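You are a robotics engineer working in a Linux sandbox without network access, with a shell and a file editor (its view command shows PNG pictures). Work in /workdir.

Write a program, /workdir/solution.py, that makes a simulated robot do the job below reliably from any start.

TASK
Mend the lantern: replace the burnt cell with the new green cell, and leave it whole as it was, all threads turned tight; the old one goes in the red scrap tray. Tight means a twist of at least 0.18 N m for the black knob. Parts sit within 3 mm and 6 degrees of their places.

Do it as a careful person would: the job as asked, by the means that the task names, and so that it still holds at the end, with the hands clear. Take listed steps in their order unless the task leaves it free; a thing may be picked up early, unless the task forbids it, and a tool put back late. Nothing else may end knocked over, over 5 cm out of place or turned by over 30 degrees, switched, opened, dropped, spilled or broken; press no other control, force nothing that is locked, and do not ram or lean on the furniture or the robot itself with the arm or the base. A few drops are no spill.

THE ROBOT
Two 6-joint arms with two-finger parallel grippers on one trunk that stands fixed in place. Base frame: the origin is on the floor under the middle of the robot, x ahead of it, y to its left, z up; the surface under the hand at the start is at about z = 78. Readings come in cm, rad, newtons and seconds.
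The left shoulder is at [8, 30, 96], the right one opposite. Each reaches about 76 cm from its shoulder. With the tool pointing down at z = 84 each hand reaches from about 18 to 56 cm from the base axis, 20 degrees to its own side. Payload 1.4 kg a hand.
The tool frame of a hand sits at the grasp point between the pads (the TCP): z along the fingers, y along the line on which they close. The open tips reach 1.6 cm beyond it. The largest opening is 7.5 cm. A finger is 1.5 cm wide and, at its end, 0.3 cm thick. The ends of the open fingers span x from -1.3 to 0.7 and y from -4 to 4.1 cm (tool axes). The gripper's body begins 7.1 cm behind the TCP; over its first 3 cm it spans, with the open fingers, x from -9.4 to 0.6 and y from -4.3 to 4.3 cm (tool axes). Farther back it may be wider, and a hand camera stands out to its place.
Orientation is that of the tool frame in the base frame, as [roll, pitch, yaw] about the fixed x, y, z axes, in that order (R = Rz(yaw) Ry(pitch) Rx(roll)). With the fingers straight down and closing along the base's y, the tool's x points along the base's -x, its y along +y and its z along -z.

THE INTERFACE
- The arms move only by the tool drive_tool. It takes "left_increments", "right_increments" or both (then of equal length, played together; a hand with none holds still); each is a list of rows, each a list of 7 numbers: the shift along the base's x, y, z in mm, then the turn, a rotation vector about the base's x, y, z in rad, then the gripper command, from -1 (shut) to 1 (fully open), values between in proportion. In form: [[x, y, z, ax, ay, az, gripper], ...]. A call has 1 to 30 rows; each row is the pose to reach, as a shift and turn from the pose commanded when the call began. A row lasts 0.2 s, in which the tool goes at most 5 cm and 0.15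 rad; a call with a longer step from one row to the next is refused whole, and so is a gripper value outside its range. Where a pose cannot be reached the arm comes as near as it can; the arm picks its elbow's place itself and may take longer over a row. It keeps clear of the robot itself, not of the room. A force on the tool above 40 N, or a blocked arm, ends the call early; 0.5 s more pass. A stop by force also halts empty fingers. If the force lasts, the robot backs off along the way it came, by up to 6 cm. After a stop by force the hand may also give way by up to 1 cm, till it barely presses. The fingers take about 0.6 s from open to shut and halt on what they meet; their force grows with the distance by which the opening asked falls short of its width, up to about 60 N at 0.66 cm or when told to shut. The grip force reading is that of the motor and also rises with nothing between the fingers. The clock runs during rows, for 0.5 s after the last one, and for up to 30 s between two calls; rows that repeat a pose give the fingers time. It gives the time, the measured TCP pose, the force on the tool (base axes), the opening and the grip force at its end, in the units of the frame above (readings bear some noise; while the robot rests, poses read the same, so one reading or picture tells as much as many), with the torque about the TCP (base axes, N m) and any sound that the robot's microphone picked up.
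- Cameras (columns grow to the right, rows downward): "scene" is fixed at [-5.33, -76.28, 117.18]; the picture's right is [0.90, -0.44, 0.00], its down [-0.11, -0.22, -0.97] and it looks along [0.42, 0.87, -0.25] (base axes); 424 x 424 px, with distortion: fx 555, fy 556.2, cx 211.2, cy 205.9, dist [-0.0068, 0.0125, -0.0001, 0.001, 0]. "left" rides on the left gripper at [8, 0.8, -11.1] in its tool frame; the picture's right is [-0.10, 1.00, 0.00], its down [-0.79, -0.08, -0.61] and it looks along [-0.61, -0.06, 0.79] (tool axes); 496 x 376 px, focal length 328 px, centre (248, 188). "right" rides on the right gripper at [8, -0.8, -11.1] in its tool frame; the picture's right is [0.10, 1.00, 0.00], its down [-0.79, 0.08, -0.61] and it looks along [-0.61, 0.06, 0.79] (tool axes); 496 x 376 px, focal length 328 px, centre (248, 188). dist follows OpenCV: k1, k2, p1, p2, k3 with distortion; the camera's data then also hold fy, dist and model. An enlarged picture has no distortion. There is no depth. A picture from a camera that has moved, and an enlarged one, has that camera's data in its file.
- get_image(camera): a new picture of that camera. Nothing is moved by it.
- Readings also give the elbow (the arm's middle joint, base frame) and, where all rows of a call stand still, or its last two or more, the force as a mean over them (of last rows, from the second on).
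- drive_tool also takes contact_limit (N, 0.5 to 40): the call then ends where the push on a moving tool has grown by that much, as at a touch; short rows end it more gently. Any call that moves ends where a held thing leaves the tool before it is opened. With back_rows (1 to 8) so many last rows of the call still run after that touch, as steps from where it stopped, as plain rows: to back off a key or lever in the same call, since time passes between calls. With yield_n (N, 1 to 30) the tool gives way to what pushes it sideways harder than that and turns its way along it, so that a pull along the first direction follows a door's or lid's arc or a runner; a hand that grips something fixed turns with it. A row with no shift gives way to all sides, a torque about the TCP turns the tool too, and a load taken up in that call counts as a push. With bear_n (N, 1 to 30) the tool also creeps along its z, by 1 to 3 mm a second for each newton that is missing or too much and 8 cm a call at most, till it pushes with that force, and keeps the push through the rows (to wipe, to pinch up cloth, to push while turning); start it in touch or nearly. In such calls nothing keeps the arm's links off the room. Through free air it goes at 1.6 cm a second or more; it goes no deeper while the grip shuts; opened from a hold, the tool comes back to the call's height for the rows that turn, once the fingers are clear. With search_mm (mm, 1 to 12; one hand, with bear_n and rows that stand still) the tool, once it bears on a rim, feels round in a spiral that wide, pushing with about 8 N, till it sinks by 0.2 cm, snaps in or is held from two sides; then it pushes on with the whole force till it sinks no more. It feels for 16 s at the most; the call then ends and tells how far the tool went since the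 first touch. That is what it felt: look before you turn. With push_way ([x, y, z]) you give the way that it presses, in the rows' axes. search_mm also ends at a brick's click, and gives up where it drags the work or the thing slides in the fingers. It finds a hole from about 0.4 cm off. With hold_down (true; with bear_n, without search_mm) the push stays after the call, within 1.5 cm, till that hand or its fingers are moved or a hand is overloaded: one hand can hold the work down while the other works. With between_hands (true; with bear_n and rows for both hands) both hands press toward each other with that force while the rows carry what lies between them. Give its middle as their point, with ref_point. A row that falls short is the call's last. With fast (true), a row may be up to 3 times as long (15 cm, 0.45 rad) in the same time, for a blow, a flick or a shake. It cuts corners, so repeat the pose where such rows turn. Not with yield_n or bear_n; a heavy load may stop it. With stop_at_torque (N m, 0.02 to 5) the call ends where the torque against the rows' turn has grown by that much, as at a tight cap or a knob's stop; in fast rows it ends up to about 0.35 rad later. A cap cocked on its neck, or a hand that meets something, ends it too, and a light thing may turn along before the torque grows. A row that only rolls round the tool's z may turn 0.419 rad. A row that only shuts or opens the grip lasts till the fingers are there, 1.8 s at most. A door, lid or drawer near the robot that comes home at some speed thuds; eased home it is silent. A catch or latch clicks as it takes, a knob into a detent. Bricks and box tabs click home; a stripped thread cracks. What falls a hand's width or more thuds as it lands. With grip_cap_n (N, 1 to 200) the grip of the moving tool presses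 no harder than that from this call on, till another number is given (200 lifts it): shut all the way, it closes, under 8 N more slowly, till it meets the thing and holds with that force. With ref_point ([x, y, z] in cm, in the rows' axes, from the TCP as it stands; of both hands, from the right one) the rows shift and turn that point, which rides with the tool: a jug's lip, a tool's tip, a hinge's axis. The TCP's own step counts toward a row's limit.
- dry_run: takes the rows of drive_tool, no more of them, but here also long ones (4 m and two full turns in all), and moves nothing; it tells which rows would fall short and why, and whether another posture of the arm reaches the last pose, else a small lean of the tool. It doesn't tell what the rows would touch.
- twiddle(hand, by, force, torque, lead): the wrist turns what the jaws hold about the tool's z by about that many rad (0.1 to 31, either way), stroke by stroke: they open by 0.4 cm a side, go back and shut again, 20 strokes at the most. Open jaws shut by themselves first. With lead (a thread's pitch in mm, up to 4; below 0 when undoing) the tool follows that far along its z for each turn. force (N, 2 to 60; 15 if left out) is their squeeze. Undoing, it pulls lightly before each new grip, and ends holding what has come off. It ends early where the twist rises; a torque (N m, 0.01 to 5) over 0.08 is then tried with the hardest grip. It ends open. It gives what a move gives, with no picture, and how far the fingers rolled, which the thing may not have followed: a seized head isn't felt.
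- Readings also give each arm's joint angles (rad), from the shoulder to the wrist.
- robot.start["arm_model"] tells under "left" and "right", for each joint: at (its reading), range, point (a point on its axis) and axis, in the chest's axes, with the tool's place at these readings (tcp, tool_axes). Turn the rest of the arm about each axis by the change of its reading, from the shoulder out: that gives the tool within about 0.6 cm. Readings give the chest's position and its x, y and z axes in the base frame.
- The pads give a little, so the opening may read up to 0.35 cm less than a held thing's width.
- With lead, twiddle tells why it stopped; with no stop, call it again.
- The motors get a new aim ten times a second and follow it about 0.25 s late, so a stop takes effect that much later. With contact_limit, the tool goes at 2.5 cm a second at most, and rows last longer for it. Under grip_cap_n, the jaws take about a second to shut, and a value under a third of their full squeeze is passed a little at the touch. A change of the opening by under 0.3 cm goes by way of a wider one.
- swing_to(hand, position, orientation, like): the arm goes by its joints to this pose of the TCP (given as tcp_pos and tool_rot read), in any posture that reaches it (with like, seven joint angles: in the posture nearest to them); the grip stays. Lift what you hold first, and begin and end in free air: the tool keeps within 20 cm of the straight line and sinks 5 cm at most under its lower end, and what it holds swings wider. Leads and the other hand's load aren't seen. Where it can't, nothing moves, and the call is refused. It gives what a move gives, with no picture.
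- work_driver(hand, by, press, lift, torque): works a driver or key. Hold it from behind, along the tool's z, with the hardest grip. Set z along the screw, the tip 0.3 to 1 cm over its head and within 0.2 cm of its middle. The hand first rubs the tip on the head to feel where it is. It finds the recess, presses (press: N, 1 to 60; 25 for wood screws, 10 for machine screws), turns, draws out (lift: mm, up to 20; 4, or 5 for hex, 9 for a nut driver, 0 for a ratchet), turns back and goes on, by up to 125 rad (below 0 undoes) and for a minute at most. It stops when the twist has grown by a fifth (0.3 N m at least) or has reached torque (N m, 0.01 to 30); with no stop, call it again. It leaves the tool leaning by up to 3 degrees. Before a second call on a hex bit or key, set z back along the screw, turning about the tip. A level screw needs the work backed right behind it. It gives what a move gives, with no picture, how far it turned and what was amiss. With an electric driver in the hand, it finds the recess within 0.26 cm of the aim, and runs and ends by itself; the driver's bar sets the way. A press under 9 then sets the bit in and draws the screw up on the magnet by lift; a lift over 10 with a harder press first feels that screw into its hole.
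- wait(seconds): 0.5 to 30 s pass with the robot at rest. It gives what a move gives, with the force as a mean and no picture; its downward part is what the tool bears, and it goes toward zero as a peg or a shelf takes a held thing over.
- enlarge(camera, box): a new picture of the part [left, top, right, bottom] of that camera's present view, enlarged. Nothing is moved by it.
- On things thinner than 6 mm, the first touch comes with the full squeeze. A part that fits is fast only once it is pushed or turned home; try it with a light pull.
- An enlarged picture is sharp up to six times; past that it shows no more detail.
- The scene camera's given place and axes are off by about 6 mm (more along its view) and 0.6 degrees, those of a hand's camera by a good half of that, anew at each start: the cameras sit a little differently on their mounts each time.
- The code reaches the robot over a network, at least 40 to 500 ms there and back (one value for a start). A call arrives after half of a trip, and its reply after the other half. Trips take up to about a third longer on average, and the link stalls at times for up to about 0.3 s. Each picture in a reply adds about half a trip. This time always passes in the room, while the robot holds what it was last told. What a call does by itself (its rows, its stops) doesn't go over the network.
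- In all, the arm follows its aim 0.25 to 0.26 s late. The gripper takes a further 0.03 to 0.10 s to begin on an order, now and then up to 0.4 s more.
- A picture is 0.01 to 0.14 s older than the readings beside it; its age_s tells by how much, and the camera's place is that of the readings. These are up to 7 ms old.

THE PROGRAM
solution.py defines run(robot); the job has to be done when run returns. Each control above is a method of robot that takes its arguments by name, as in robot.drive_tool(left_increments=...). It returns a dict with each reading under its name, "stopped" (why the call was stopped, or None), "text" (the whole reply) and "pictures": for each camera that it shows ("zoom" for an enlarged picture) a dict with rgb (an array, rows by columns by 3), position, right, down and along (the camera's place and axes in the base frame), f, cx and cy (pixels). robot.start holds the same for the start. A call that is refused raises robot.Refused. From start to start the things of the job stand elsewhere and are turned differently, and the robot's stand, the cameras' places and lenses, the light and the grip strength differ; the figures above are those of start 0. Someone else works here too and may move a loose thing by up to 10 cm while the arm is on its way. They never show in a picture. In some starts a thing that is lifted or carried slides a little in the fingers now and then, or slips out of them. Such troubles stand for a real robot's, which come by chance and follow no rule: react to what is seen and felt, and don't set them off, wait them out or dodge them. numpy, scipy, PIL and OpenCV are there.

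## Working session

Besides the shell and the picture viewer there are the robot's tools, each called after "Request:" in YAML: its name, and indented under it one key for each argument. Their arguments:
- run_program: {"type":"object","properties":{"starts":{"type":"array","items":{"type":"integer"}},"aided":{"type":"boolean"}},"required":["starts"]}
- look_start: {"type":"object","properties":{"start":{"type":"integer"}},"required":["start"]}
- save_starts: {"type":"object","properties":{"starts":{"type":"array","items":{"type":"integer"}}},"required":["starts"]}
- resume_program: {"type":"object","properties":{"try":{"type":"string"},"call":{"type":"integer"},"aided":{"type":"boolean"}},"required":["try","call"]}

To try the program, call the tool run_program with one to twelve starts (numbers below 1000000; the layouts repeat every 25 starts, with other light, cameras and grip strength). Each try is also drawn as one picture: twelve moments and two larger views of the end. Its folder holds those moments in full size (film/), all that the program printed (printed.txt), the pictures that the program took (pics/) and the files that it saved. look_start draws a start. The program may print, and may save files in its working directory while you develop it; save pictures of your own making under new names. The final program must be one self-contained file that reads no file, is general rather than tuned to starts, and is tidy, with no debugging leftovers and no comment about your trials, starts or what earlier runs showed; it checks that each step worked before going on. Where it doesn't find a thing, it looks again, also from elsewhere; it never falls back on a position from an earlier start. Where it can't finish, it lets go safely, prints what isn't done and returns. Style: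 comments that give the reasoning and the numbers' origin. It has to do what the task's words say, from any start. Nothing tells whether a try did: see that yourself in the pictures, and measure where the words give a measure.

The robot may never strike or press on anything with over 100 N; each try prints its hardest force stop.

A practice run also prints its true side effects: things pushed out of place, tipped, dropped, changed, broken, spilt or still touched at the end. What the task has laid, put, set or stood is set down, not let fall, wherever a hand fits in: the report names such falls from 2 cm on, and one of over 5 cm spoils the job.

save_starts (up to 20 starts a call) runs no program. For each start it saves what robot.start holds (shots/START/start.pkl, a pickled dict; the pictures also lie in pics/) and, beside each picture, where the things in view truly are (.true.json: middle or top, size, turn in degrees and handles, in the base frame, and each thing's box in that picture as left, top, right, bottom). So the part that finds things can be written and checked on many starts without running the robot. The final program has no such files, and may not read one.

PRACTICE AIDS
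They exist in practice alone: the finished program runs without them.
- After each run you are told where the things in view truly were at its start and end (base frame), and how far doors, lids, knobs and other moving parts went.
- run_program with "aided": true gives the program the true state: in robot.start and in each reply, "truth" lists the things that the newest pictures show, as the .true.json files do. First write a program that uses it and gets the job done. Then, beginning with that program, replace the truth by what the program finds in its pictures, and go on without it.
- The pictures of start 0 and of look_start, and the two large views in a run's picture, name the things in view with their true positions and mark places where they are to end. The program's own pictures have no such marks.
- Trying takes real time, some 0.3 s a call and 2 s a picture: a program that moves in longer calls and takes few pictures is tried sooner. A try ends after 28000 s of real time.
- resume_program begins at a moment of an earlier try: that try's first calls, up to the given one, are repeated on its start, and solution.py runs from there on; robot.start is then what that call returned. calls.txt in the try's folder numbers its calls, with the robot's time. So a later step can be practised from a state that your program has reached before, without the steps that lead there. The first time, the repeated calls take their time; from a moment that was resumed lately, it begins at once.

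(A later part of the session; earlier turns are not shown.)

```bash
cd /workdir && wc -l src/*.py && sed -n 1,420p src/job.py
```

```text
   311 src/arm.py
    36 src/arm0.py
    91 src/arm1.py
    89 src/dev.py
    19 src/devlog.py
   107 src/ex1.py
    17 src/ex2.py
    10 src/ex3.py
   108 src/geo.py
    48 src/inject.py
  1152 src/job.py
    26 src/parts.py
   117 src/vis0.py
   264 src/vision.py
  2395 total
from arm import *

# ------------------------------------------------------------------------------------------------
# The bench: what stands where, how to find it, and how to get about between it all.
# ------------------------------------------------------------------------------------------------

SEEN = 0.55  # share of an outline that has to lie on edges; in the wrong place it is under 0.45
ROWS = 44  # cm of the bench's depth that are looked at
ROOM = 2.0  # cm to keep from things: the arm cuts corners by up to 1.5


class Part(Thing):
    """seat: its foot in the lantern. mouth: the height of its foot at which it can miss its hole.

    grip: height of the fingertips over its foot, where it is so wide; force and lean of that grip.
    """

    def __init__(self, name, cones, seat, mouth, grip, width, force, lean, where="lantern"):
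        super().__init__(name, cones)
        self.seat, self.mouth, self.where = seat, mouth, where
        self.grip, self.width, self.force, self.lean = grip, width, force, lean

    @property
    def clear(self):
        """The height of its foot from which on it is free of the lantern."""
        return self.mouth if self.seat[:2].any() else ROD_TOP

    @property
    def opening(self):
        return min(7.5, self.width + 2.5)


def spots(step):
    """A grid, at the board's height, over all of the bench that the arm could work on."""
    return np.array(list(product(np.arange(20, 20 + ROWS, step), np.arange(-45, 66, step), [BOARD_Z])))


def depths(inside, step):
    """For a region of that grid, how far (cm) each spot is from the region's edge."""
    rows = inside.reshape(round(ROWS / step), -1).astype(np.uint8)
    return step * cv2.distanceTransform(np.pad(rows, 1), cv2.DIST_L2, 5)[1:-1, 1:-1].ravel()


def filled(inside):
    """The convex hull of a region of the 1 cm grid."""
    rows = inside.reshape(ROWS, -1).astype(np.uint8)
    return cv2.fillConvexPoly(rows, cv2.convexHull(cv2.findNonZero(rows)), 1).ravel() > 0 if rows.any() else inside


def upright(pose):
    return Pose(pose.p, turn(pose.yaw))


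def ahead(tool):
    """The level way from the camera to the fingers."""
    return unit(np.cross(tool.R[:, 1], UP))


def backed(tool, back, up):
    return tool.shifted(UP * up - ahead(tool) * back)


def apart(a, b):
    """Level distance."""
    return np.linalg.norm((a - b)[..., :2], axis=-1)


class Bench:
    def __init__(self, robot):
        self.hand = Hand(robot, "left", robot.start)
        # The tower is gripped by its sleeve, so that the loose globe rides on it. A lean of 30
        # degrees keeps the gripper's body off the rod's top when the fingertips are 9 cm under it.
        self.tower = Part("light tower", TOWER, UP * 4.8, ROD_TOP - 2.4, 1.1, 6.0, 20, 30)
        self.hat = Part("hat", HAT, UP * 11.5, ROD_TOP, 1.3, 2.4, 15, 25)
        self.knob = Part("knob", KNOB, UP * 13.8, ROD_TOP, 0.2, 2.8, 25, 25)
        self.burnt = Part("burnt cell", ANY_CELL, None, 5.0, 5.2, 1.8, 20, 30)
        self.new = Part("new cell", GREEN_CELL, None, 5.0, 5.2, 1.8, 20, 30, "lost")
        self.parts = [self.tower, self.hat, self.knob, self.burnt, self.new]
        self.body, self.button = None, None  # the lantern's pose, and its button's heading in that frame
        self.anchor = None  # joint angles at which it was seen in its own place, and its pose from that tool
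        self.carried = False  # whether the hand has moved the lantern since it was last seen
        self.held, self.in_hand, self.lean = None, None, None
        self.undone = 0.0  # degrees by which the knob is unscrewed
        self.tray = None  # places (x, y, distance from its rim)
        self.bare = np.zeros(len(spots(1)), bool)

    # What is known

    def note_home(self):
        self.anchor = self.hand.q + self.hand.slack, self.hand.tool().inv() @ self.body

    @property
    def home(self):
        """Where the lantern belongs. Learning shifts the believed frame, so this is kept by joint angles."""
        q, seen = self.anchor
        pose = self.hand.tool_at(q, 0, self.hand.errors) @ seen
        return Pose(at(pose.p, BOARD_Z), turn(pose.yaw))

    def seat(self, part):
        """Where a part's foot is in the lantern's frame. The knob rises on its thread."""
        return part.seat + UP * PITCH * np.clip(self.undone, 0, THREAD) / 360 * (part is self.knob)

    def lantern(self, without=None):
        """The body with what is on its rod. The knob only hides things, since its height varies."""
        cones = BODY + ROD
        for part in (self.tower, self.hat, self.knob):
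            if part.where == "lantern" and part is not without:
                cones = cones + lifted(looking(KNOB, None) if part is self.knob else part.cones, self.seat(part)[2])
        return Thing("lantern", cones, self.body)

    def seated(self, part):
        return self.body @ Pose(self.seat(part))

    def pose(self, part):
        if part is self.held:
            return self.hand.tool() @ self.in_hand
        return self.seated(part) if part.where == "lantern" else part.pose

    def loose(self, without=None):
        """The parts that are out of the lantern, with their poses."""
        return [part.placed(self.pose(part)) for part in self.parts
                if part is not without and part.where in ("board", "tray", "hand")]

    def cells(self, without=None):
        """The cells in the wells, once these have been found."""
        if self.burnt.seat is None or self.tower.where == "lantern":
            return []
        good = Thing("good cell", ANY_CELL, self.body @ Pose(self.burnt.seat * [-1, -1, 1]))
        return [good] + [cell.placed(self.pose(cell)) for cell in (self.burnt, self.new)
                         if cell.where == "lantern" and cell is not without]

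    def around(self, part):
        """Everything but this part."""
        return ([self.lantern(part)] if self.body else []) + self.loose(part) + self.cells(part)

    # Getting about

    def gaps(self, tool, things, gap=None):
        """How far the hand and its load are from each thing, and from low clutter (4 cm) on the board."""
        balls = self.hand.balls(gap or self.hand.gap)
        if self.held:
            r, top = self.held.radius, self.held.height
            rim = [self.in_hand(turn(a) @ [r, 0, z]) for a in range(0, 360, 45) for z in (0, top / 2, top)]
            balls = np.vstack([balls, np.c_[rim, np.zeros(len(rim))]])
        centres, radii = tool(balls[:, :3]), balls[:, 3]
        return np.array([np.min(thing.distance(centres) - radii) for thing in things]
                        + [np.min(centres[:, 2] - radii) - BOARD_Z - 4])

    def raised(self, tool, height, drawn_in):
        """The pose with the fingertips at least that high, and drawn in till it is within reach."""
        tool = tool.shifted(UP * max(0, BOARD_Z + height - tool(TIP)[2]))
        inward = unit((self.hand.shoulder - tool.p) * [1, 1, 0])
        for by in range(drawn_in, 25, 2):
            if self.hand.reaches(tool.shifted(inward * by)):
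                return tool.shifted(inward * by)
        return tool

    def plan(self, goal):
        """The lowest of some ways that keeps clear, and by how much; near its ends it only has to gain room."""
        here, things = self.hand.tool(), self.around(self.held)
        ends = [(end.p, self.gaps(end, things)) for end in (here, goal)]
        best = [goal], -np.inf
        for drawn_in, height in [(0, 0), *product((0, 8, 16), (9, 13, 17, 21, 24))]:
            way = [self.raised(end, height, drawn_in) for end in (here, goal) if height] + [goal]
            tools = line([here, *way], 1.5)
            spare = min(np.min(self.gaps(tool, things) - np.min(
                [np.minimum(gaps + 0.3 * np.linalg.norm(tool.p - p), ROOM) for p, gaps in ends], 0)) for tool in tools)
            if spare > best[1] and self.hand.reaches(*way, *tools[2::3], spare=-1):
                best = way, spare
            if best[1] > -0.3:
                break
        return best

    def travel(self, goal):
        way, spare = self.plan(goal)
        if spare < -ROOM - 1:
            raise Trouble("there is no clear way for the hand")
        self.hand.go(*way, step=2.5 if self.held else 3.5)

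    def viewpoint(self, point, yaw, lean, distance):
        """Tool pose from which the camera sees a point: between the fingers, or below a held part."""
        eye = self.hand.eye
        return self.hand.aimed(point, yaw, lean, eye(distance * unit(np.array([0, -0.35 if self.held else 0, 1]))))

    def face(self, thing, yaws, leans=(15, 25, 5, 35)):
        """Takes the camera to where it has an open view of a thing. Tells whether there is such a place."""
        others = [other for other in self.around(self.held) if np.linalg.norm(other.pose.p - thing.pose.p) > 2.5]
        marks = thing.pose(np.outer([0.1, 0.5, 0.9], UP * thing.height))
        for distance, yaw, lean in product((28, 35, 43), yaws, [self.lean] if self.held else leans):
            tool = self.viewpoint(marks[1], yaw, lean, distance)
            if (self.gaps(tool, [thing, *others]).min() > ROOM and self.hand.reaches(tool)
                    and not any(other.hides(tool(self.hand.eye.p), marks).any() for other in others)):
                self.travel(tool)
                return True
        return False

    def lookouts(self, first=-22):
        """Pictures of the whole bench, beginning at that heading from the shoulder, then past the lantern's sides."""
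        hand = self.hand
        for radius, lean in ((22, 12), (32, 20)):
            for bearing in sorted((15, -22, -58), key=lambda b: abs(b - first)):
                self.travel(hand.aimed(at(hand.shoulder + turn(bearing) @ [radius, 0, 0], BOARD_Z + 23), 0, lean))
                yield hand.look()
            for yaw in (45, -45) if self.body else ():
                if self.face(self.lantern(), (yaw, 0.6 * yaw), (25, 35)):
                    yield hand.look()

    # Finding

    def find(self, thing, doubt, first=-22):
        """Searches the bench for an upright thing; the camera's place is in doubt by so many cm.

        The leaflet has pictures of the parts, so a find counts only if it holds from another side.
        The bench's legs are as slim and green as a cell, so the search keeps near the board, once that
        is known, and a cell has to end at its foot.
        """
        margin = max(0.35, thing.radius / 6)
        board = spots(1)[self.bare if self.bare.any() else slice(None), 0]

        def others():
            return [other for other in self.around(None) if other.name != thing.name]

        def fit(view, pose, shift):
            pose, share = view.fit(thing.placed(pose), others(), (shift, shift, doubt / 2, 2 * doubt, 2 * doubt))
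            shown = len(view.outline(thing.placed(pose), others())[0]) / len(thing.placed(pose).outline(view.pose.p)[0])
            green = np.median(view.value("green", pose(np.outer(np.linspace(0.1, 0.9, 9), UP * thing.height)))) > 0.15
            before = pose.p + unit((view.pose.p - pose.p) * [1, 1, 0]) * (thing.radius + 1)
            endless = thing.radius < 1 and view.value("green", before[None])[0] > 0.15
            taken = any(other.distance(pose.p[None]) < 0.5 for other in others())
            if taken or endless or (green and all(cone.look != "green" for cone in thing.cones)):
                return 0, pose
            return share * min(1, shown / 0.6), pose  # one straight edge isn't a thing

        for view in self.lookouts(first):
            feet = spots(1.4 * margin)
            feet = feet[(feet[:, 0] > board.min() - 4) & (feet[:, 0] < board.max() + 3)]
            for other in others():
                feet = feet[other.distance(feet) > thing.radius]
            fits = [fit(view, Pose(foot), 0.8) for foot in view.search(thing, feet, margin)]
            for share, pose in sorted(fits, key=lambda found: -found[0])[:2]:
                if share > 0.65 and self.face(thing.placed(pose), (25, -25, 45, -45, 0)):
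                    share, pose = fit(self.hand.look(), pose, doubt)
                    if share > 0.7:
                        return pose
        raise Trouble(f"the {thing.name} cannot be found")

    def find_part(self, part):
        first = heading(part.pose.p - self.hand.shoulder) if part.pose else -22
        part.pose, part.where = self.find(part, 1.0, first), "board"

    def see_lantern(self, doubt, learn=False, view=None, without=None):
        """Updates the lantern's pose, which is in doubt by so many cm. Returns the picture.

        without: a part on it that may not be on its seat, and so only hides things.
        """
        view, lantern = view or self.hand.look(), self.lantern(without)
        others = self.loose() + self.cells() + ([without.placed(self.seated(without))] if without else [])
        middle = 9.0 if self.tower.where == "lantern" else 5.0
        tilt = 1 + 2 * doubt if learn else 0.5
        expected = Pose(at(self.body(UP * middle), BOARD_Z), turn(self.body.yaw))
        spread = np.array([doubt, doubt, max(0.3, doubt / 2), tilt, tilt])
        pose, share = view.fit(lantern.placed(expected), others, spread)
        if share < 0.75 and doubt > 0.5:  # a wide fit can catch on the leaflet's drawings behind it
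            pose, share = max((pose, share), view.fit(lantern.placed(expected), others, spread / 3), key=itemgetter(1))
        if share < SEEN:
            raise Trouble("the lantern isn't where it was")
        if self.anchor and angle(pose.axis, UP) > 5:  # once the arm is known, an upright one reads under 3
            raise Trouble("the lantern doesn't stand upright")
        self.body = self.hand.learn_upright(view, pose, middle) if learn else pose
        self.carried = False
        return view

    def glance(self, doubt, view=None):
        """The same from close by, where a held part may hide too much: then the pose stays as it is."""
        with suppress(Trouble):
            self.see_lantern(doubt, view=view)

    def see_part(self, part, doubt):
        if part.where == "lantern":
            return self.see_lantern(doubt)
        view = self.hand.look()
        pose, share = view.fit(part.placed(upright(part.pose)), self.around(part),
                               (doubt, doubt, max(0.3, doubt / 2), 0.7, 0.7))
        if share < SEEN:
            part.where = "lost"
            raise Trouble(f"the {part.name} isn't where it was")
        part.pose = pose
        return view

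    def see_held(self):
        """Measures how the part sits in the fingers. It is midway between them, but may slide and swing."""
        hand, part = self.hand, self.held
        if abs(hand.gap - part.width) > 0.6:
            raise Trouble(f"the {part.name} has left the fingers")
        tool, pose = hand.tool(), self.pose(part)
        view = hand.look(pose(UP * part.height / 2), max(part.radius, part.height / 2) + 1.5)
        # One picture tells distance poorly, so the wide fit counts only where it is clearly better.
        near, wide = (view.fit(part.placed(pose), [], spread, tool.R[:, 1])
                      for spread in ((0.2, 0.07, 0.2, 1.5, 1.5), (0.7, 0.07, 0.7, 8, 1.5)))
        found, share = wide if wide[1] > near[1] + 0.12 else near
        if share > SEEN:
            self.in_hand = tool.inv() @ found

    def seat_miss(self, part):
        """By how much (cm) a part on the lantern stands higher than its seat; None if it isn't there."""
        view, cones = self.see_lantern(0.6, without=part), part.cones
        if part.seat[:2].any():  # of a cell only the top shows, and against green
            cones = [c._replace(look="any", z0=max(c.z0, 4.0)) for c in GREEN_CELL]
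        pose, share = view.fit(Thing(part.name, cones, self.seated(part)), self.around(part), (0.07, 0.07, 0.4, 1, 1))
        return self.body.inv()(pose.p)[2] - self.seat(part)[2] if share > SEEN else None

    def see_button(self, view):
        """Tells how the lantern is turned from its button, if that shows: a black spot in the green wall."""
        angles = heading(self.body.inv()(view.pose.p)) + np.arange(-56, 57, 1.0)

        def green(aside, up):
            points = self.body([turn(a + aside) @ BUTTON + UP * up for a in angles])
            return np.where(view.shows(view.project(points)), view.value("green", points), np.nan)

        # It is 20 degrees wide and 1.1 cm high, and is set against the wall on all its sides.
        score = np.nan_to_num(np.min([green(*step) for step in ((-15, 0), (15, 0), (0, -0.85), (0, 0.9))], 0)
                              - np.mean([green(aside, 0) for aside in (-5, 0, 5)], 0))
        if score.max() < 0.12:
            return False
        found = np.mean(angles[score > 0.7 * score.max()])
        self.button = found if self.button is None else self.button
        self.turn_frame(found - self.button)
        return True

    def turn_frame(self, degrees):
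        self.body = self.body @ Pose(R=turn(degrees))

    def review_lantern(self, yaws=(0, 25, -25), without=None):
        """Steps back for a full view of the lantern. Tells whether its button showed."""
        self.face(self.lantern(), yaws)
        self.hand.doubt_spot(1.0)
        return self.see_button(self.see_lantern(1.0, learn=True, without=without))

    def see_wells(self):
        """Finds the line of the two cells, and which of them is burnt: the one whose top isn't green."""
        self.review_lantern()
        view = self.see_lantern(0.2, view=self.hand.look(self.body(UP * 5), 4.5))
        lantern = self.lantern()

        def pair(degrees):
            return [Thing("cell", ANY_CELL, self.body @ Pose(turn(degrees + k) @ WELL)) for k in (0, 180)]

        def score(degrees):
            a, b = pair(degrees)
            points, normals, looks = map(np.concatenate, zip(view.outline(a, [lantern, b], True),
                                                             view.outline(b, [lantern, a], True)))
            return view.match(points[None], normals[None], looks, 0.12)[0]

        best = max(range(0, 180, 4), key=score)
        # Glare and the terminal take up much of a top, so its greenest quarter counts: 0.3, against 0.05.
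        rim = [turn(a) @ [r, 0, 6.4] for a in range(0, 360, 20) for r in (0.7, 0.85)]
        green = [np.percentile(view.value("green", cell.pose(rim)), 75) for cell in pair(best)]
        if score(best) < 0.55 or abs(green[0] - green[1]) < 0.12:
            raise Trouble("the burnt cell cannot be told from the good one")
        return best + 180 * int(np.argmin(green))

    def see_tray(self, view):
        """Notes the tray's inside, if it shows: the places that look red both at its foot and at its rim."""
        places = spots(0.5)
        halfway = places + UP * TRAY_RIM / 2
        depth = depths(view.shows(view.project(halfway)) & (view.value("red", halfway) > 0.4), 0.5)
        if depth.max() < 2:
            return False
        # The fingers may cut it in pieces, so its shape is the hull of all the red within its own length.
        middle = places[np.argmax(depth)]
        pixels = np.argwhere((view.maps["red"] > 0.4) & (view.covered == 0))[:, ::-1]
        rays = view.ray(pixels.astype(float))
        hits = view.pose.p + rays * ((BOARD_Z + TRAY_RIM / 2 - view.pose.p[2]) / rays[:, 2:])
        shape = np.zeros_like(view.covered)
        cv2.fillConvexPoly(shape, cv2.convexHull(pixels[apart(hits, middle) < 15].astype(np.int32)), 1)
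        shape[[0, -1]] = shape[:, [0, -1]] = 0
        inside = np.all([view.sample(shape, view.project(places + UP * z)[None])[0] > 0 for z in (0, TRAY_RIM)], 0)
        depth = depths(inside, 0.5)
        if not 4 < depth.max() < 8:  # the whole tray gives 6
            return False
        self.tray = np.c_[places[:, :2], depth][depth > 0]
        return True

    def tray_holds_cell(self, view):
        """Whether the tray's floor shows red, with a dark patch of a quarter of a cell's size (3 cm2) or more."""
        floor = np.array([at(place, BOARD_Z + TRAY_FLOOR) for place in self.tray if place[2] > 1])
        floor = floor[view.shows(view.project(floor))]
        if not len(floor):
            return False
        dark = view.value("dark", floor)
        return np.mean(view.value("red", floor) > 0.3) > 0.4 and np.sum(dark > np.median(dark) + 0.2) >= 12

    def face_tray(self):
        x, y, _ = self.tray[np.argmax(self.tray[:, 2])]
        tray = Thing("tray", [Cone(0, TRAY_RIM, 6, 6, None)], Pose([x, y, BOARD_Z]))
        return self.face(tray, (0, 20, -20)) and self.see_tray(self.hand.look())

    def find_tray(self):
        """Looks at the tray from near by; it is searched for if it isn't known, or has been moved."""
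        if self.tray is None or not self.face_tray():
            if not any(self.see_tray(view) for view in self.lookouts(-58)):
                raise Trouble("the scrap tray cannot be found")
            self.face_tray()

    def see_board(self, view):
        """Notes where the board is bare: as grey as most of it, and not much darker."""
        places = spots(1)
        shown = view.shows(view.project(places))
        near = shown & (np.abs(places - self.home.p)[:, :2] < [9, 30]).all(1)
        if near.sum() > 150:
            green, red, dark = (values - np.median(values[near]) for values in
                                (view.value(look, places) for look in ("green", "red", "dark")))
            self.bare |= shown & (np.abs(green) < 0.06) & (np.abs(red) < 0.08) & (dark < 0.22)

    def map_board(self, pictures=2):
        self.bare[:] = False
        for view in islice(self.lookouts(15), pictures):
            self.see_board(view)
        # The floor is grey too; the board is the patch round the lantern.
        patches = cv2.connectedComponents(self.bare.reshape(ROWS, -1).astype(np.uint8), connectivity=4)[1].ravel()
```

```bash
cd /workdir && sed -n 420,790p src/job.py
```

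```text
        patches = cv2.connectedComponents(self.bare.reshape(ROWS, -1).astype(np.uint8), connectivity=4)[1].ravel()
        near = self.bare & (apart(spots(1), self.body.p) < 10)
        self.bare &= patches == np.bincount(patches[near], minlength=1).argmax()

    def ground_is(self, view, foot, radius, red):
        """Whether the ground round a place is all the tray's red, or all the board's grey, as far as it shows."""
        points = foot + [turn(a) @ [r, 0, 0] for a in range(0, 360, 15) for r in np.arange(0.5, radius, 0.5)]
        shown = view.shows(view.project(points))
        for thing in self.around(None):
            shown &= ~thing.swollen(0.3).hides(view.pose.p, points)
        if shown.sum() < 10:
            return True
        greens, reds, darks = (view.value(look, points[shown]) for look in ("green", "red", "dark"))
        return np.mean((greens > 0.15) | ((reds > 0.25) != red) | (darks > np.median(darks) + 0.45)) < 0.15


# ------------------------------------------------------------------------------------------------
# Handling: taking, setting down, threading on, and turning the knob.
# ------------------------------------------------------------------------------------------------

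STAND_OFF = np.array([5.0, 4.0])  # back and up from a grip: the fingers are clear and the camera sees it all
YAWS = (0, 15, -15, 30, -30, 45, -45, 60, -60, 80, -80)
LEANS = (30, 36, 42, 48, 54)  # the more the tool leans, the farther it reaches: from 60 to 70 cm


class Handling(Bench):
    def __init__(self, robot):
        super().__init__(robot)
        self.span = 0  # degrees that the hand can swing round the lantern, to either side

    def pinch(self, point, yaw, lean):
        """Tool pose for a grip with the fingertips level with a point on a round thing's axis."""
        return backed(self.hand.aimed(point, yaw, lean), 0.35, 0)  # the middle of the pads lies ahead of the tips

    def carrying(self, foot, yaw):
        """Tool pose with the held part upright and its foot there."""
        tool = self.hand.aimed(foot, yaw, self.lean, self.in_hand.p)
        return tool.turned(rot(swing((tool @ self.in_hand).axis, UP)), foot)

    def room(self, part, foot, yaw, lean):
        """How much room the open hand has at a part that stands there; below 0 if it is out of reach."""
        grip = self.pinch(foot + UP * part.grip, yaw, lean)
        tools = [backed(grip, *STAND_OFF * share) for share in (0, 0.5, 1)]
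        things = self.loose(part) if apart(foot, self.body.p) < 3 else self.around(part)
        room = min(self.gaps(tool, things, part.opening)[:-1].min(initial=ROOM) for tool in tools)
        return room if self.hand.reaches(*tools, backed(grip, 0, 1.5)) else -1.0

    def way_in(self, part, foot, leans, yaws=YAWS):
        """The first of these leans and yaws at which the hand gets at a part."""
        for lean, need, yaw in product(leans, (1.5, 0.4), yaws):
            if self.room(part, foot, yaw, lean) > need:
                return yaw, lean
        raise Trouble(f"the hand cannot get at the {part.name}")

    def facing_well(self):
        """The yaw at which the rod is straight behind the burnt cell's well, between the fingers."""
        well = self.body(self.burnt.seat)
        return wrap(heading(self.body(UP * WELL[2]) - well) - heading(well - self.hand.shoulder))

    def hold(self, part, pose):
        """Notes a part as held: the closing fingers have centred it and stood it square to them."""
        tool = self.hand.tool()
        pose = tool.inv() @ upright(pose)
        self.in_hand = Pose(pose.p * [1, 0, 1], rot(swing(pose.axis, unit(pose.axis * [1, 0, 1]))) @ pose.R)
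        self.held, self.lean, part.where = part, angle(tool.axis, -UP), "hand"

    def take(self, part, yaw, lean):
        """Grips a part, looking again on the way in, and lifts it clear."""
        hand = self.hand

        def grip(share):
            return backed(self.pinch(self.pose(part)(UP * part.grip), yaw, lean), *STAND_OFF * share)

        hand.open(part.opening)
        self.travel(grip(1))
        self.see_part(part, 1.0)
        hand.go(grip(0.7), grip(0.25), step=1.5)
        self.see_part(part, 0.3)
        hand.settle(grip(0))
        hand.shut(part.force)
        if abs(hand.gap - part.width) > 0.5:
            part.pose, part.where = self.pose(part), "lost"
            raise Trouble(f"the fingers missed the {part.name}")
        self.hold(part, self.pose(part))
        self.lift()

    def foot_height(self):
        return self.body.inv()(self.pose(self.held).p)[2]

    def lift(self):
        """Lifts the held part off the board, or straight out of the lantern, and backs away."""
        hand, tool = self.hand, self.hand.tool()
        if apart(self.pose(self.held).p, self.body.p) > 3:
            up = max(0.0, 4 - self.foot_height())
            hand.go(backed(tool, 0, 0.3 * up), backed(tool, 3, up), step=1.0)
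        else:
            up = max(0.8, self.held.clear + 1.3 - self.foot_height())
            hand.go(backed(tool, 0, 0.8), step=0.4, rest=0)
            hand.go(backed(tool, 0, up), step=1.0)
            hand.go(backed(tool, 4, up), step=1.5)
        self.see_held()

    def lower(self, goal, slack=0.6):
        """Goes down to a pose and on, till the arm stays 3 mm above its aim: then the load is borne."""
        hand = self.hand
        for depth in (slack, slack + 0.5, slack + 1.0):
            hand.go(goal.shifted(-UP * depth), step=0.4, press=0.5)
            above = hand.tool().p[2] - goal.p[2]
            if above > 1.2:
                raise Trouble("something is in the way of the load")
            if above > 0.3 - depth:
                return
        raise Trouble("nothing bears the load where it should")

    def let_go(self, where):
        """Opens the fingers without a jerk and backs them out."""
        hand, part = self.hand, self.held
        hand.relax()
        part.pose = self.pose(part)
        hand.open(part.opening)
        part.where, self.held = where, None
        hand.go(backed(hand.tool(), *STAND_OFF), step=1.5)

    def set_down(self, foot, where):
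        """Stands the held part on the board or in the tray."""
        hand, part = self.hand, self.held
        self.travel(backed(self.carrying(foot, 0), 2, 4.5))
        self.see_held()
        if not self.ground_is(hand.look(), foot, part.radius + 1.2, where == "tray"):
            self.bare &= apart(spots(1), foot) > 1.5
            raise Trouble(f"the place for the {part.name} isn't free")
        goal = self.carrying(foot, 0)
        hand.go(backed(goal, 0, 1.5), step=1.5)
        self.lower(goal)
        self.let_go(where)

    def free_spot(self, part, lean, things, margin):
        """A bare spot near the lantern and at mid reach (40 cm), out of the hand's way to the lantern."""
        feet, shoulder = spots(1), self.hand.shoulder
        aside = np.abs((feet - self.body.p) @ unit(np.cross(UP, self.body.p - shoulder)))
        good = ((depths(self.bare, 1) > part.radius + 1 + margin) & (aside > part.radius + 3 + 2 * margin)
                & (feet[:, 0] < self.home.p[0] + 7 - 2 * margin))  # the leaflet stands 14 cm behind its place
        for thing in things:
            good &= thing.distance(feet) > part.radius + 1.5 + margin * (3 if thing.height > 5 else 2)
        cost = apart(feet, self.body.p) + 0.5 * np.abs(apart(feet, shoulder) - 40)
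        return next((foot for foot in feet[good][np.argsort(cost[good])][:60]
                     if self.room(part, foot, 0, lean) > margin), None)

    def park(self):
        """Stands the held part on the board, and leaves the best spots to the larger parts still to come."""
        part = self.held
        coming = [other for other in (self.tower, self.hat) if other.where == "lantern"]
        for margin, planned in ((1.5, coming), (0.7, coming), (0.7, []), (0.1, [])):
            things = self.around(part)
            for other in [*planned, part]:
                foot = self.free_spot(other, self.lean if other is part else other.lean, things, margin)
                if foot is None:
                    break
                things.append(other.placed(Pose(foot)))
            else:
                self.set_down(foot, "board")
                return self.see_part(part, 0.5)
        self.map_board(5)
        raise Trouble(f"there is no room to put the {part.name} down")

    def fetch(self, part, lean):
        """Takes a part from the board. One that needs more lean than is wanted is brought nearer first."""
        for _ in range(2):
            if part is not self.held:
                self.take(part, *self.way_in(part, part.pose.p, [lean] + [more for more in LEANS if more > lean]))
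            if self.lean < lean + 4:
                return
            self.park()
        raise Trouble(f"the {part.name} cannot be taken as it is needed")

    def line_up(self, part, yaw, nudge):
        """Brings the held part's foot over its hole. Returns the tool's pose for any height of that foot."""
        hand, hover = self.hand, part.clear + 0.8

        def over(height):
            point = self.body(at(part.seat, part.mouth))
            return backed(self.carrying(point + UP * (height - part.mouth), yaw), -nudge, 0)

        # From 6 cm back the body shows under the part, and its size tells its distance.
        self.travel(backed(over(hover), 6, 0.5))
        self.see_held()
        self.see_lantern(1.0)
        hand.go(backed(over(hover), 3, 0.3), step=1.5)
        self.glance(0.25)
        hand.go(over(hover), step=1.0)
        self.glance(0.1)
        hand.settle(over(hover), 0.08, 3)
        return over

    def insert(self, part, yaw):
        """Lowers the held part into its seat and lets go.

        Distance is what one camera tells worst, so a miss is tried again farther and nearer, in steps
        as wide as the hole's chamfer.
        """
        hand = self.hand
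        for nudge in (0, 0.2, -0.2, 0.4, -0.4):
            over = self.line_up(part, yaw, nudge)
            hand.go(over(part.mouth + 0.4), step=0.7, rest=1)
            hand.go(over(part.mouth - 1.3), step=0.3, press=0.5)
            self.glance(0.3)
            if self.foot_height() < part.mouth - 0.75:
                hand.go(over(part.seat[2] + 0.8), step=0.7, press=0.5)
                self.lower(over(part.seat[2]))
                return self.let_go("lantern")
            self.lift()
        raise Trouble(f"the {part.name} doesn't go in")

    # Turning about the lantern's axis

    def plan_strokes(self, need=80, also=()):
        """The least lean at which the hand swings so far round the knob, else the one at which it swings farthest."""
        hand = self.hand
        self.span = 0
        for lean in (15, 20, 25, 30, 35, 40):
            span = 100
            for place, side in product((self.body.p, *also), (-1, 1)):
                q = hand.posture
                for yaw in range(0, span + 5, 5):
                    q, spare = hand.motors(self.pinch(place + UP * 15.5, side * yaw, lean), q)
                    if spare < 0.1:
                        span = yaw - 5
                        break
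            if span > self.span + 5:
                self.span, self.knob.lean = span, lean
            if self.span >= need:
                return
        if self.span < 20:
            raise Trouble("the lantern is out of reach")

    def on_axis(self, height, yaw):
        return self.pinch(self.body(UP * height), yaw, self.knob.lean)

    def knob_level(self):
        return self.seat(self.knob)[2] + self.knob.grip

    def yaw(self):
        return wrap(heading(ahead(self.hand.tool())) - heading(self.body.p - self.hand.shoulder))

    def swing(self, height, yaw, step, **options):
        """Swings the hand round the lantern's axis, at so many degrees a row. Returns how far it went."""
        start = self.yaw()
        n = int(abs(yaw - start) / step) + 1
        shares = np.r_[np.arange(n) / n, 1 - 0.3 / n, 1] if n > 1 else [1]
        self.hand.follow([self.on_axis(height, start + (yaw - start) * s) for s in shares], **options)
        return self.yaw() - start

    def straddle(self, height, opening=5.5):
        """Brings the open fingers to either side of the lantern's axis."""
        hand = self.hand
        hand.open(opening)
        self.travel(backed(self.on_axis(height, 0), *STAND_OFF))
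        hand.doubt_spot(1.0)
        self.see_lantern(1.0, learn=True)
        hand.go(self.on_axis(height, 0), step=1.5)

    def regrip(self, height, yaw, width, force):
        """With the open fingers on the axis: swings to a yaw, looks, and grips."""
        hand = self.hand
        self.swing(height, yaw, 12, fast=True)
        hand.doubt_spot(0.3)
        self.see_lantern(0.6, learn=True)
        hand.settle(self.on_axis(height, yaw))
        hand.shut(force)
        if hand.gap < width - 1.5:  # they are on the bare rod
            self.knob.where = "lost"
        if abs(hand.gap - width) > 0.5:
            raise Trouble("the fingers missed their hold on the lantern")

    def release(self):
        self.hand.relax()
        self.hand.open(5.5)

    def leave(self, height):
        """Lets go of the lantern's axis and backs out."""
        self.release()
        self.swing(height, 0, 12, fast=True)
        self.hand.go(backed(self.hand.tool(), *STAND_OFF))

    def shift_lantern(self, degrees, place):
        """Lifts the lantern by its knob or its rod, turns it by up to so many degrees, and stands it at a place."""
        hand = self.hand
        whole = self.knob.where == "lantern"
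        height, width, weight = (self.knob_level(), self.knob.width, WHOLE) if whole else (11.3, 0.5, STRIPPED)
        bearing = heading(place - hand.shoulder) - heading(self.body.p - hand.shoulder)  # the arm turns it that far
        self.plan_strokes(max(45, abs(degrees - bearing) / 2), [place])
        half = np.clip((degrees - bearing) / 2, -self.span, self.span)
        self.straddle(height)
        self.regrip(height, -half, width, 40)
        start, n = self.body, int(abs(half) / 3 + apart(place, self.body.p)) + 4
        hand.go(self.on_axis(height + 1, -half), step=0.4, press=-weight)
        path = []
        for share in (1 - np.cos(np.pi * np.arange(1, n + 1) / n)) / 2:  # eased, since it hangs like a pendulum
            self.body = start.shifted(at(place - start.p, 0) * share)
            path.append(self.on_axis(height + 1, half * (2 * share - 1)))
        self.turn_frame(2 * half + bearing)
        self.carried = True
        hand.follow(path, -weight)
        hand.go(self.on_axis(height, half), step=0.4, press=-weight)
        self.lower(self.on_axis(height, half), 0.5)
        self.leave(height)

    def knob_comes_off(self):
        """With the knob gripped: lifts it by 1.2 cm, and sees whether the lantern stays behind."""
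        hand, yaw = self.hand, self.yaw()
        level = max(self.knob_level(), self.body.inv()(hand.tool()(TIP))[2])
        in_hand = hand.tool().inv() @ self.pose(self.knob)
        hand.go(self.on_axis(level + 1.2, yaw), step=0.4)
        hand.settle(self.on_axis(level + 1.2, yaw), 0.25)
        view, knob = hand.look(), hand.tool() @ in_hand
        # One fit starts from the lantern on the board, one from the lantern hanging on the knob.
        rise = self.body.inv()(knob.p)[2] - self.seat(self.knob)[2]
        pose, _ = max((view.fit(self.lantern(self.knob).placed(self.body.raised(h)), [self.knob.placed(knob)],
                                (0.3, 0.3, 0.4, 1.5, 1.5)) for h in (0, rise)), key=itemgetter(1))
        if pose.inv()(knob.p)[2] > ROD_TOP + 0.1:
            self.hold(self.knob, knob)
            self.swing(level + 2, yaw, 6, rest=0)
            self.swing(level + 2, 0, 8)
            self.lift()
        else:
            hand.go(self.on_axis(self.knob_level() + 0.2, yaw), step=0.4, press=-WHOLE)
            hand.go(self.on_axis(self.knob_level() - 0.1, yaw), step=0.4)
        return self.knob is self.held


# ------------------------------------------------------------------------------------------------
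# The job. Each step starts from whatever state the parts are in, so it can be done again.
# ------------------------------------------------------------------------------------------------

# Grip and downward press (N) while turning the knob. Only its friction on the board holds the body:
# about 0.02 N m for each N, so the press is what lets the knob be loosened and tightened.
EASY, HARD = (40, 18), (60, 27)
# Readings of the twist (N m). The joints' friction gives up to 0.15 on a free thread, so FIRM is a
# true 0.2 or more, and TIGHT 0.27: half as much again as is asked for.
SNUG, FIRM, TIGHT = 0.26, 0.35, 0.42


class Job(Handling):
    def __init__(self, robot):
        super().__init__(robot)
        self.robot, self.mount_known = robot, False
        self.work_place = None  # where the lantern stands while it is open
        self.jolted = False  # whether there has been trouble since the globe was last on its seat for sure

    def get_ready(self):
        """Takes the idle right hand away from the tray, and lifts the left one over the lantern's height."""
        right = Hand(self.robot, "right", self.robot.start)
        right.go(right.aimed(right.tool().p + [-3, 0, 8], 0, 12), right.aimed(right.tool().p + [-14, -7, 12], 0, 15))
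        hand = self.hand
        self.mount_known = hand.learn_mount(hand.look())
        hand.go(hand.aimed(hand.tool().p + [-4, 0, 10], 0, 15))

    def study(self):
        """Learns the arm's errors from five views of the lantern; three will do."""
        hand, views = self.hand, 0
        hand.doubt_spot(10)
        for yaw, lean, distance in ((0, 20, 32), (-45, 25, 28), (0, 3, 28), (45, 25, 28), (0, 30, 26)):
            tool = self.viewpoint(self.body(UP * 8.5), yaw, lean, distance)
            if hand.reaches(tool):
                self.travel(tool)
                self.mount_known = self.mount_known or hand.learn_mount(hand.look())
                with suppress(Trouble):
                    self.see_button(self.see_lantern(2.0, learn=True))
                    views += 1
        if views < 3:
            raise Trouble("the lantern doesn't show well enough")
```

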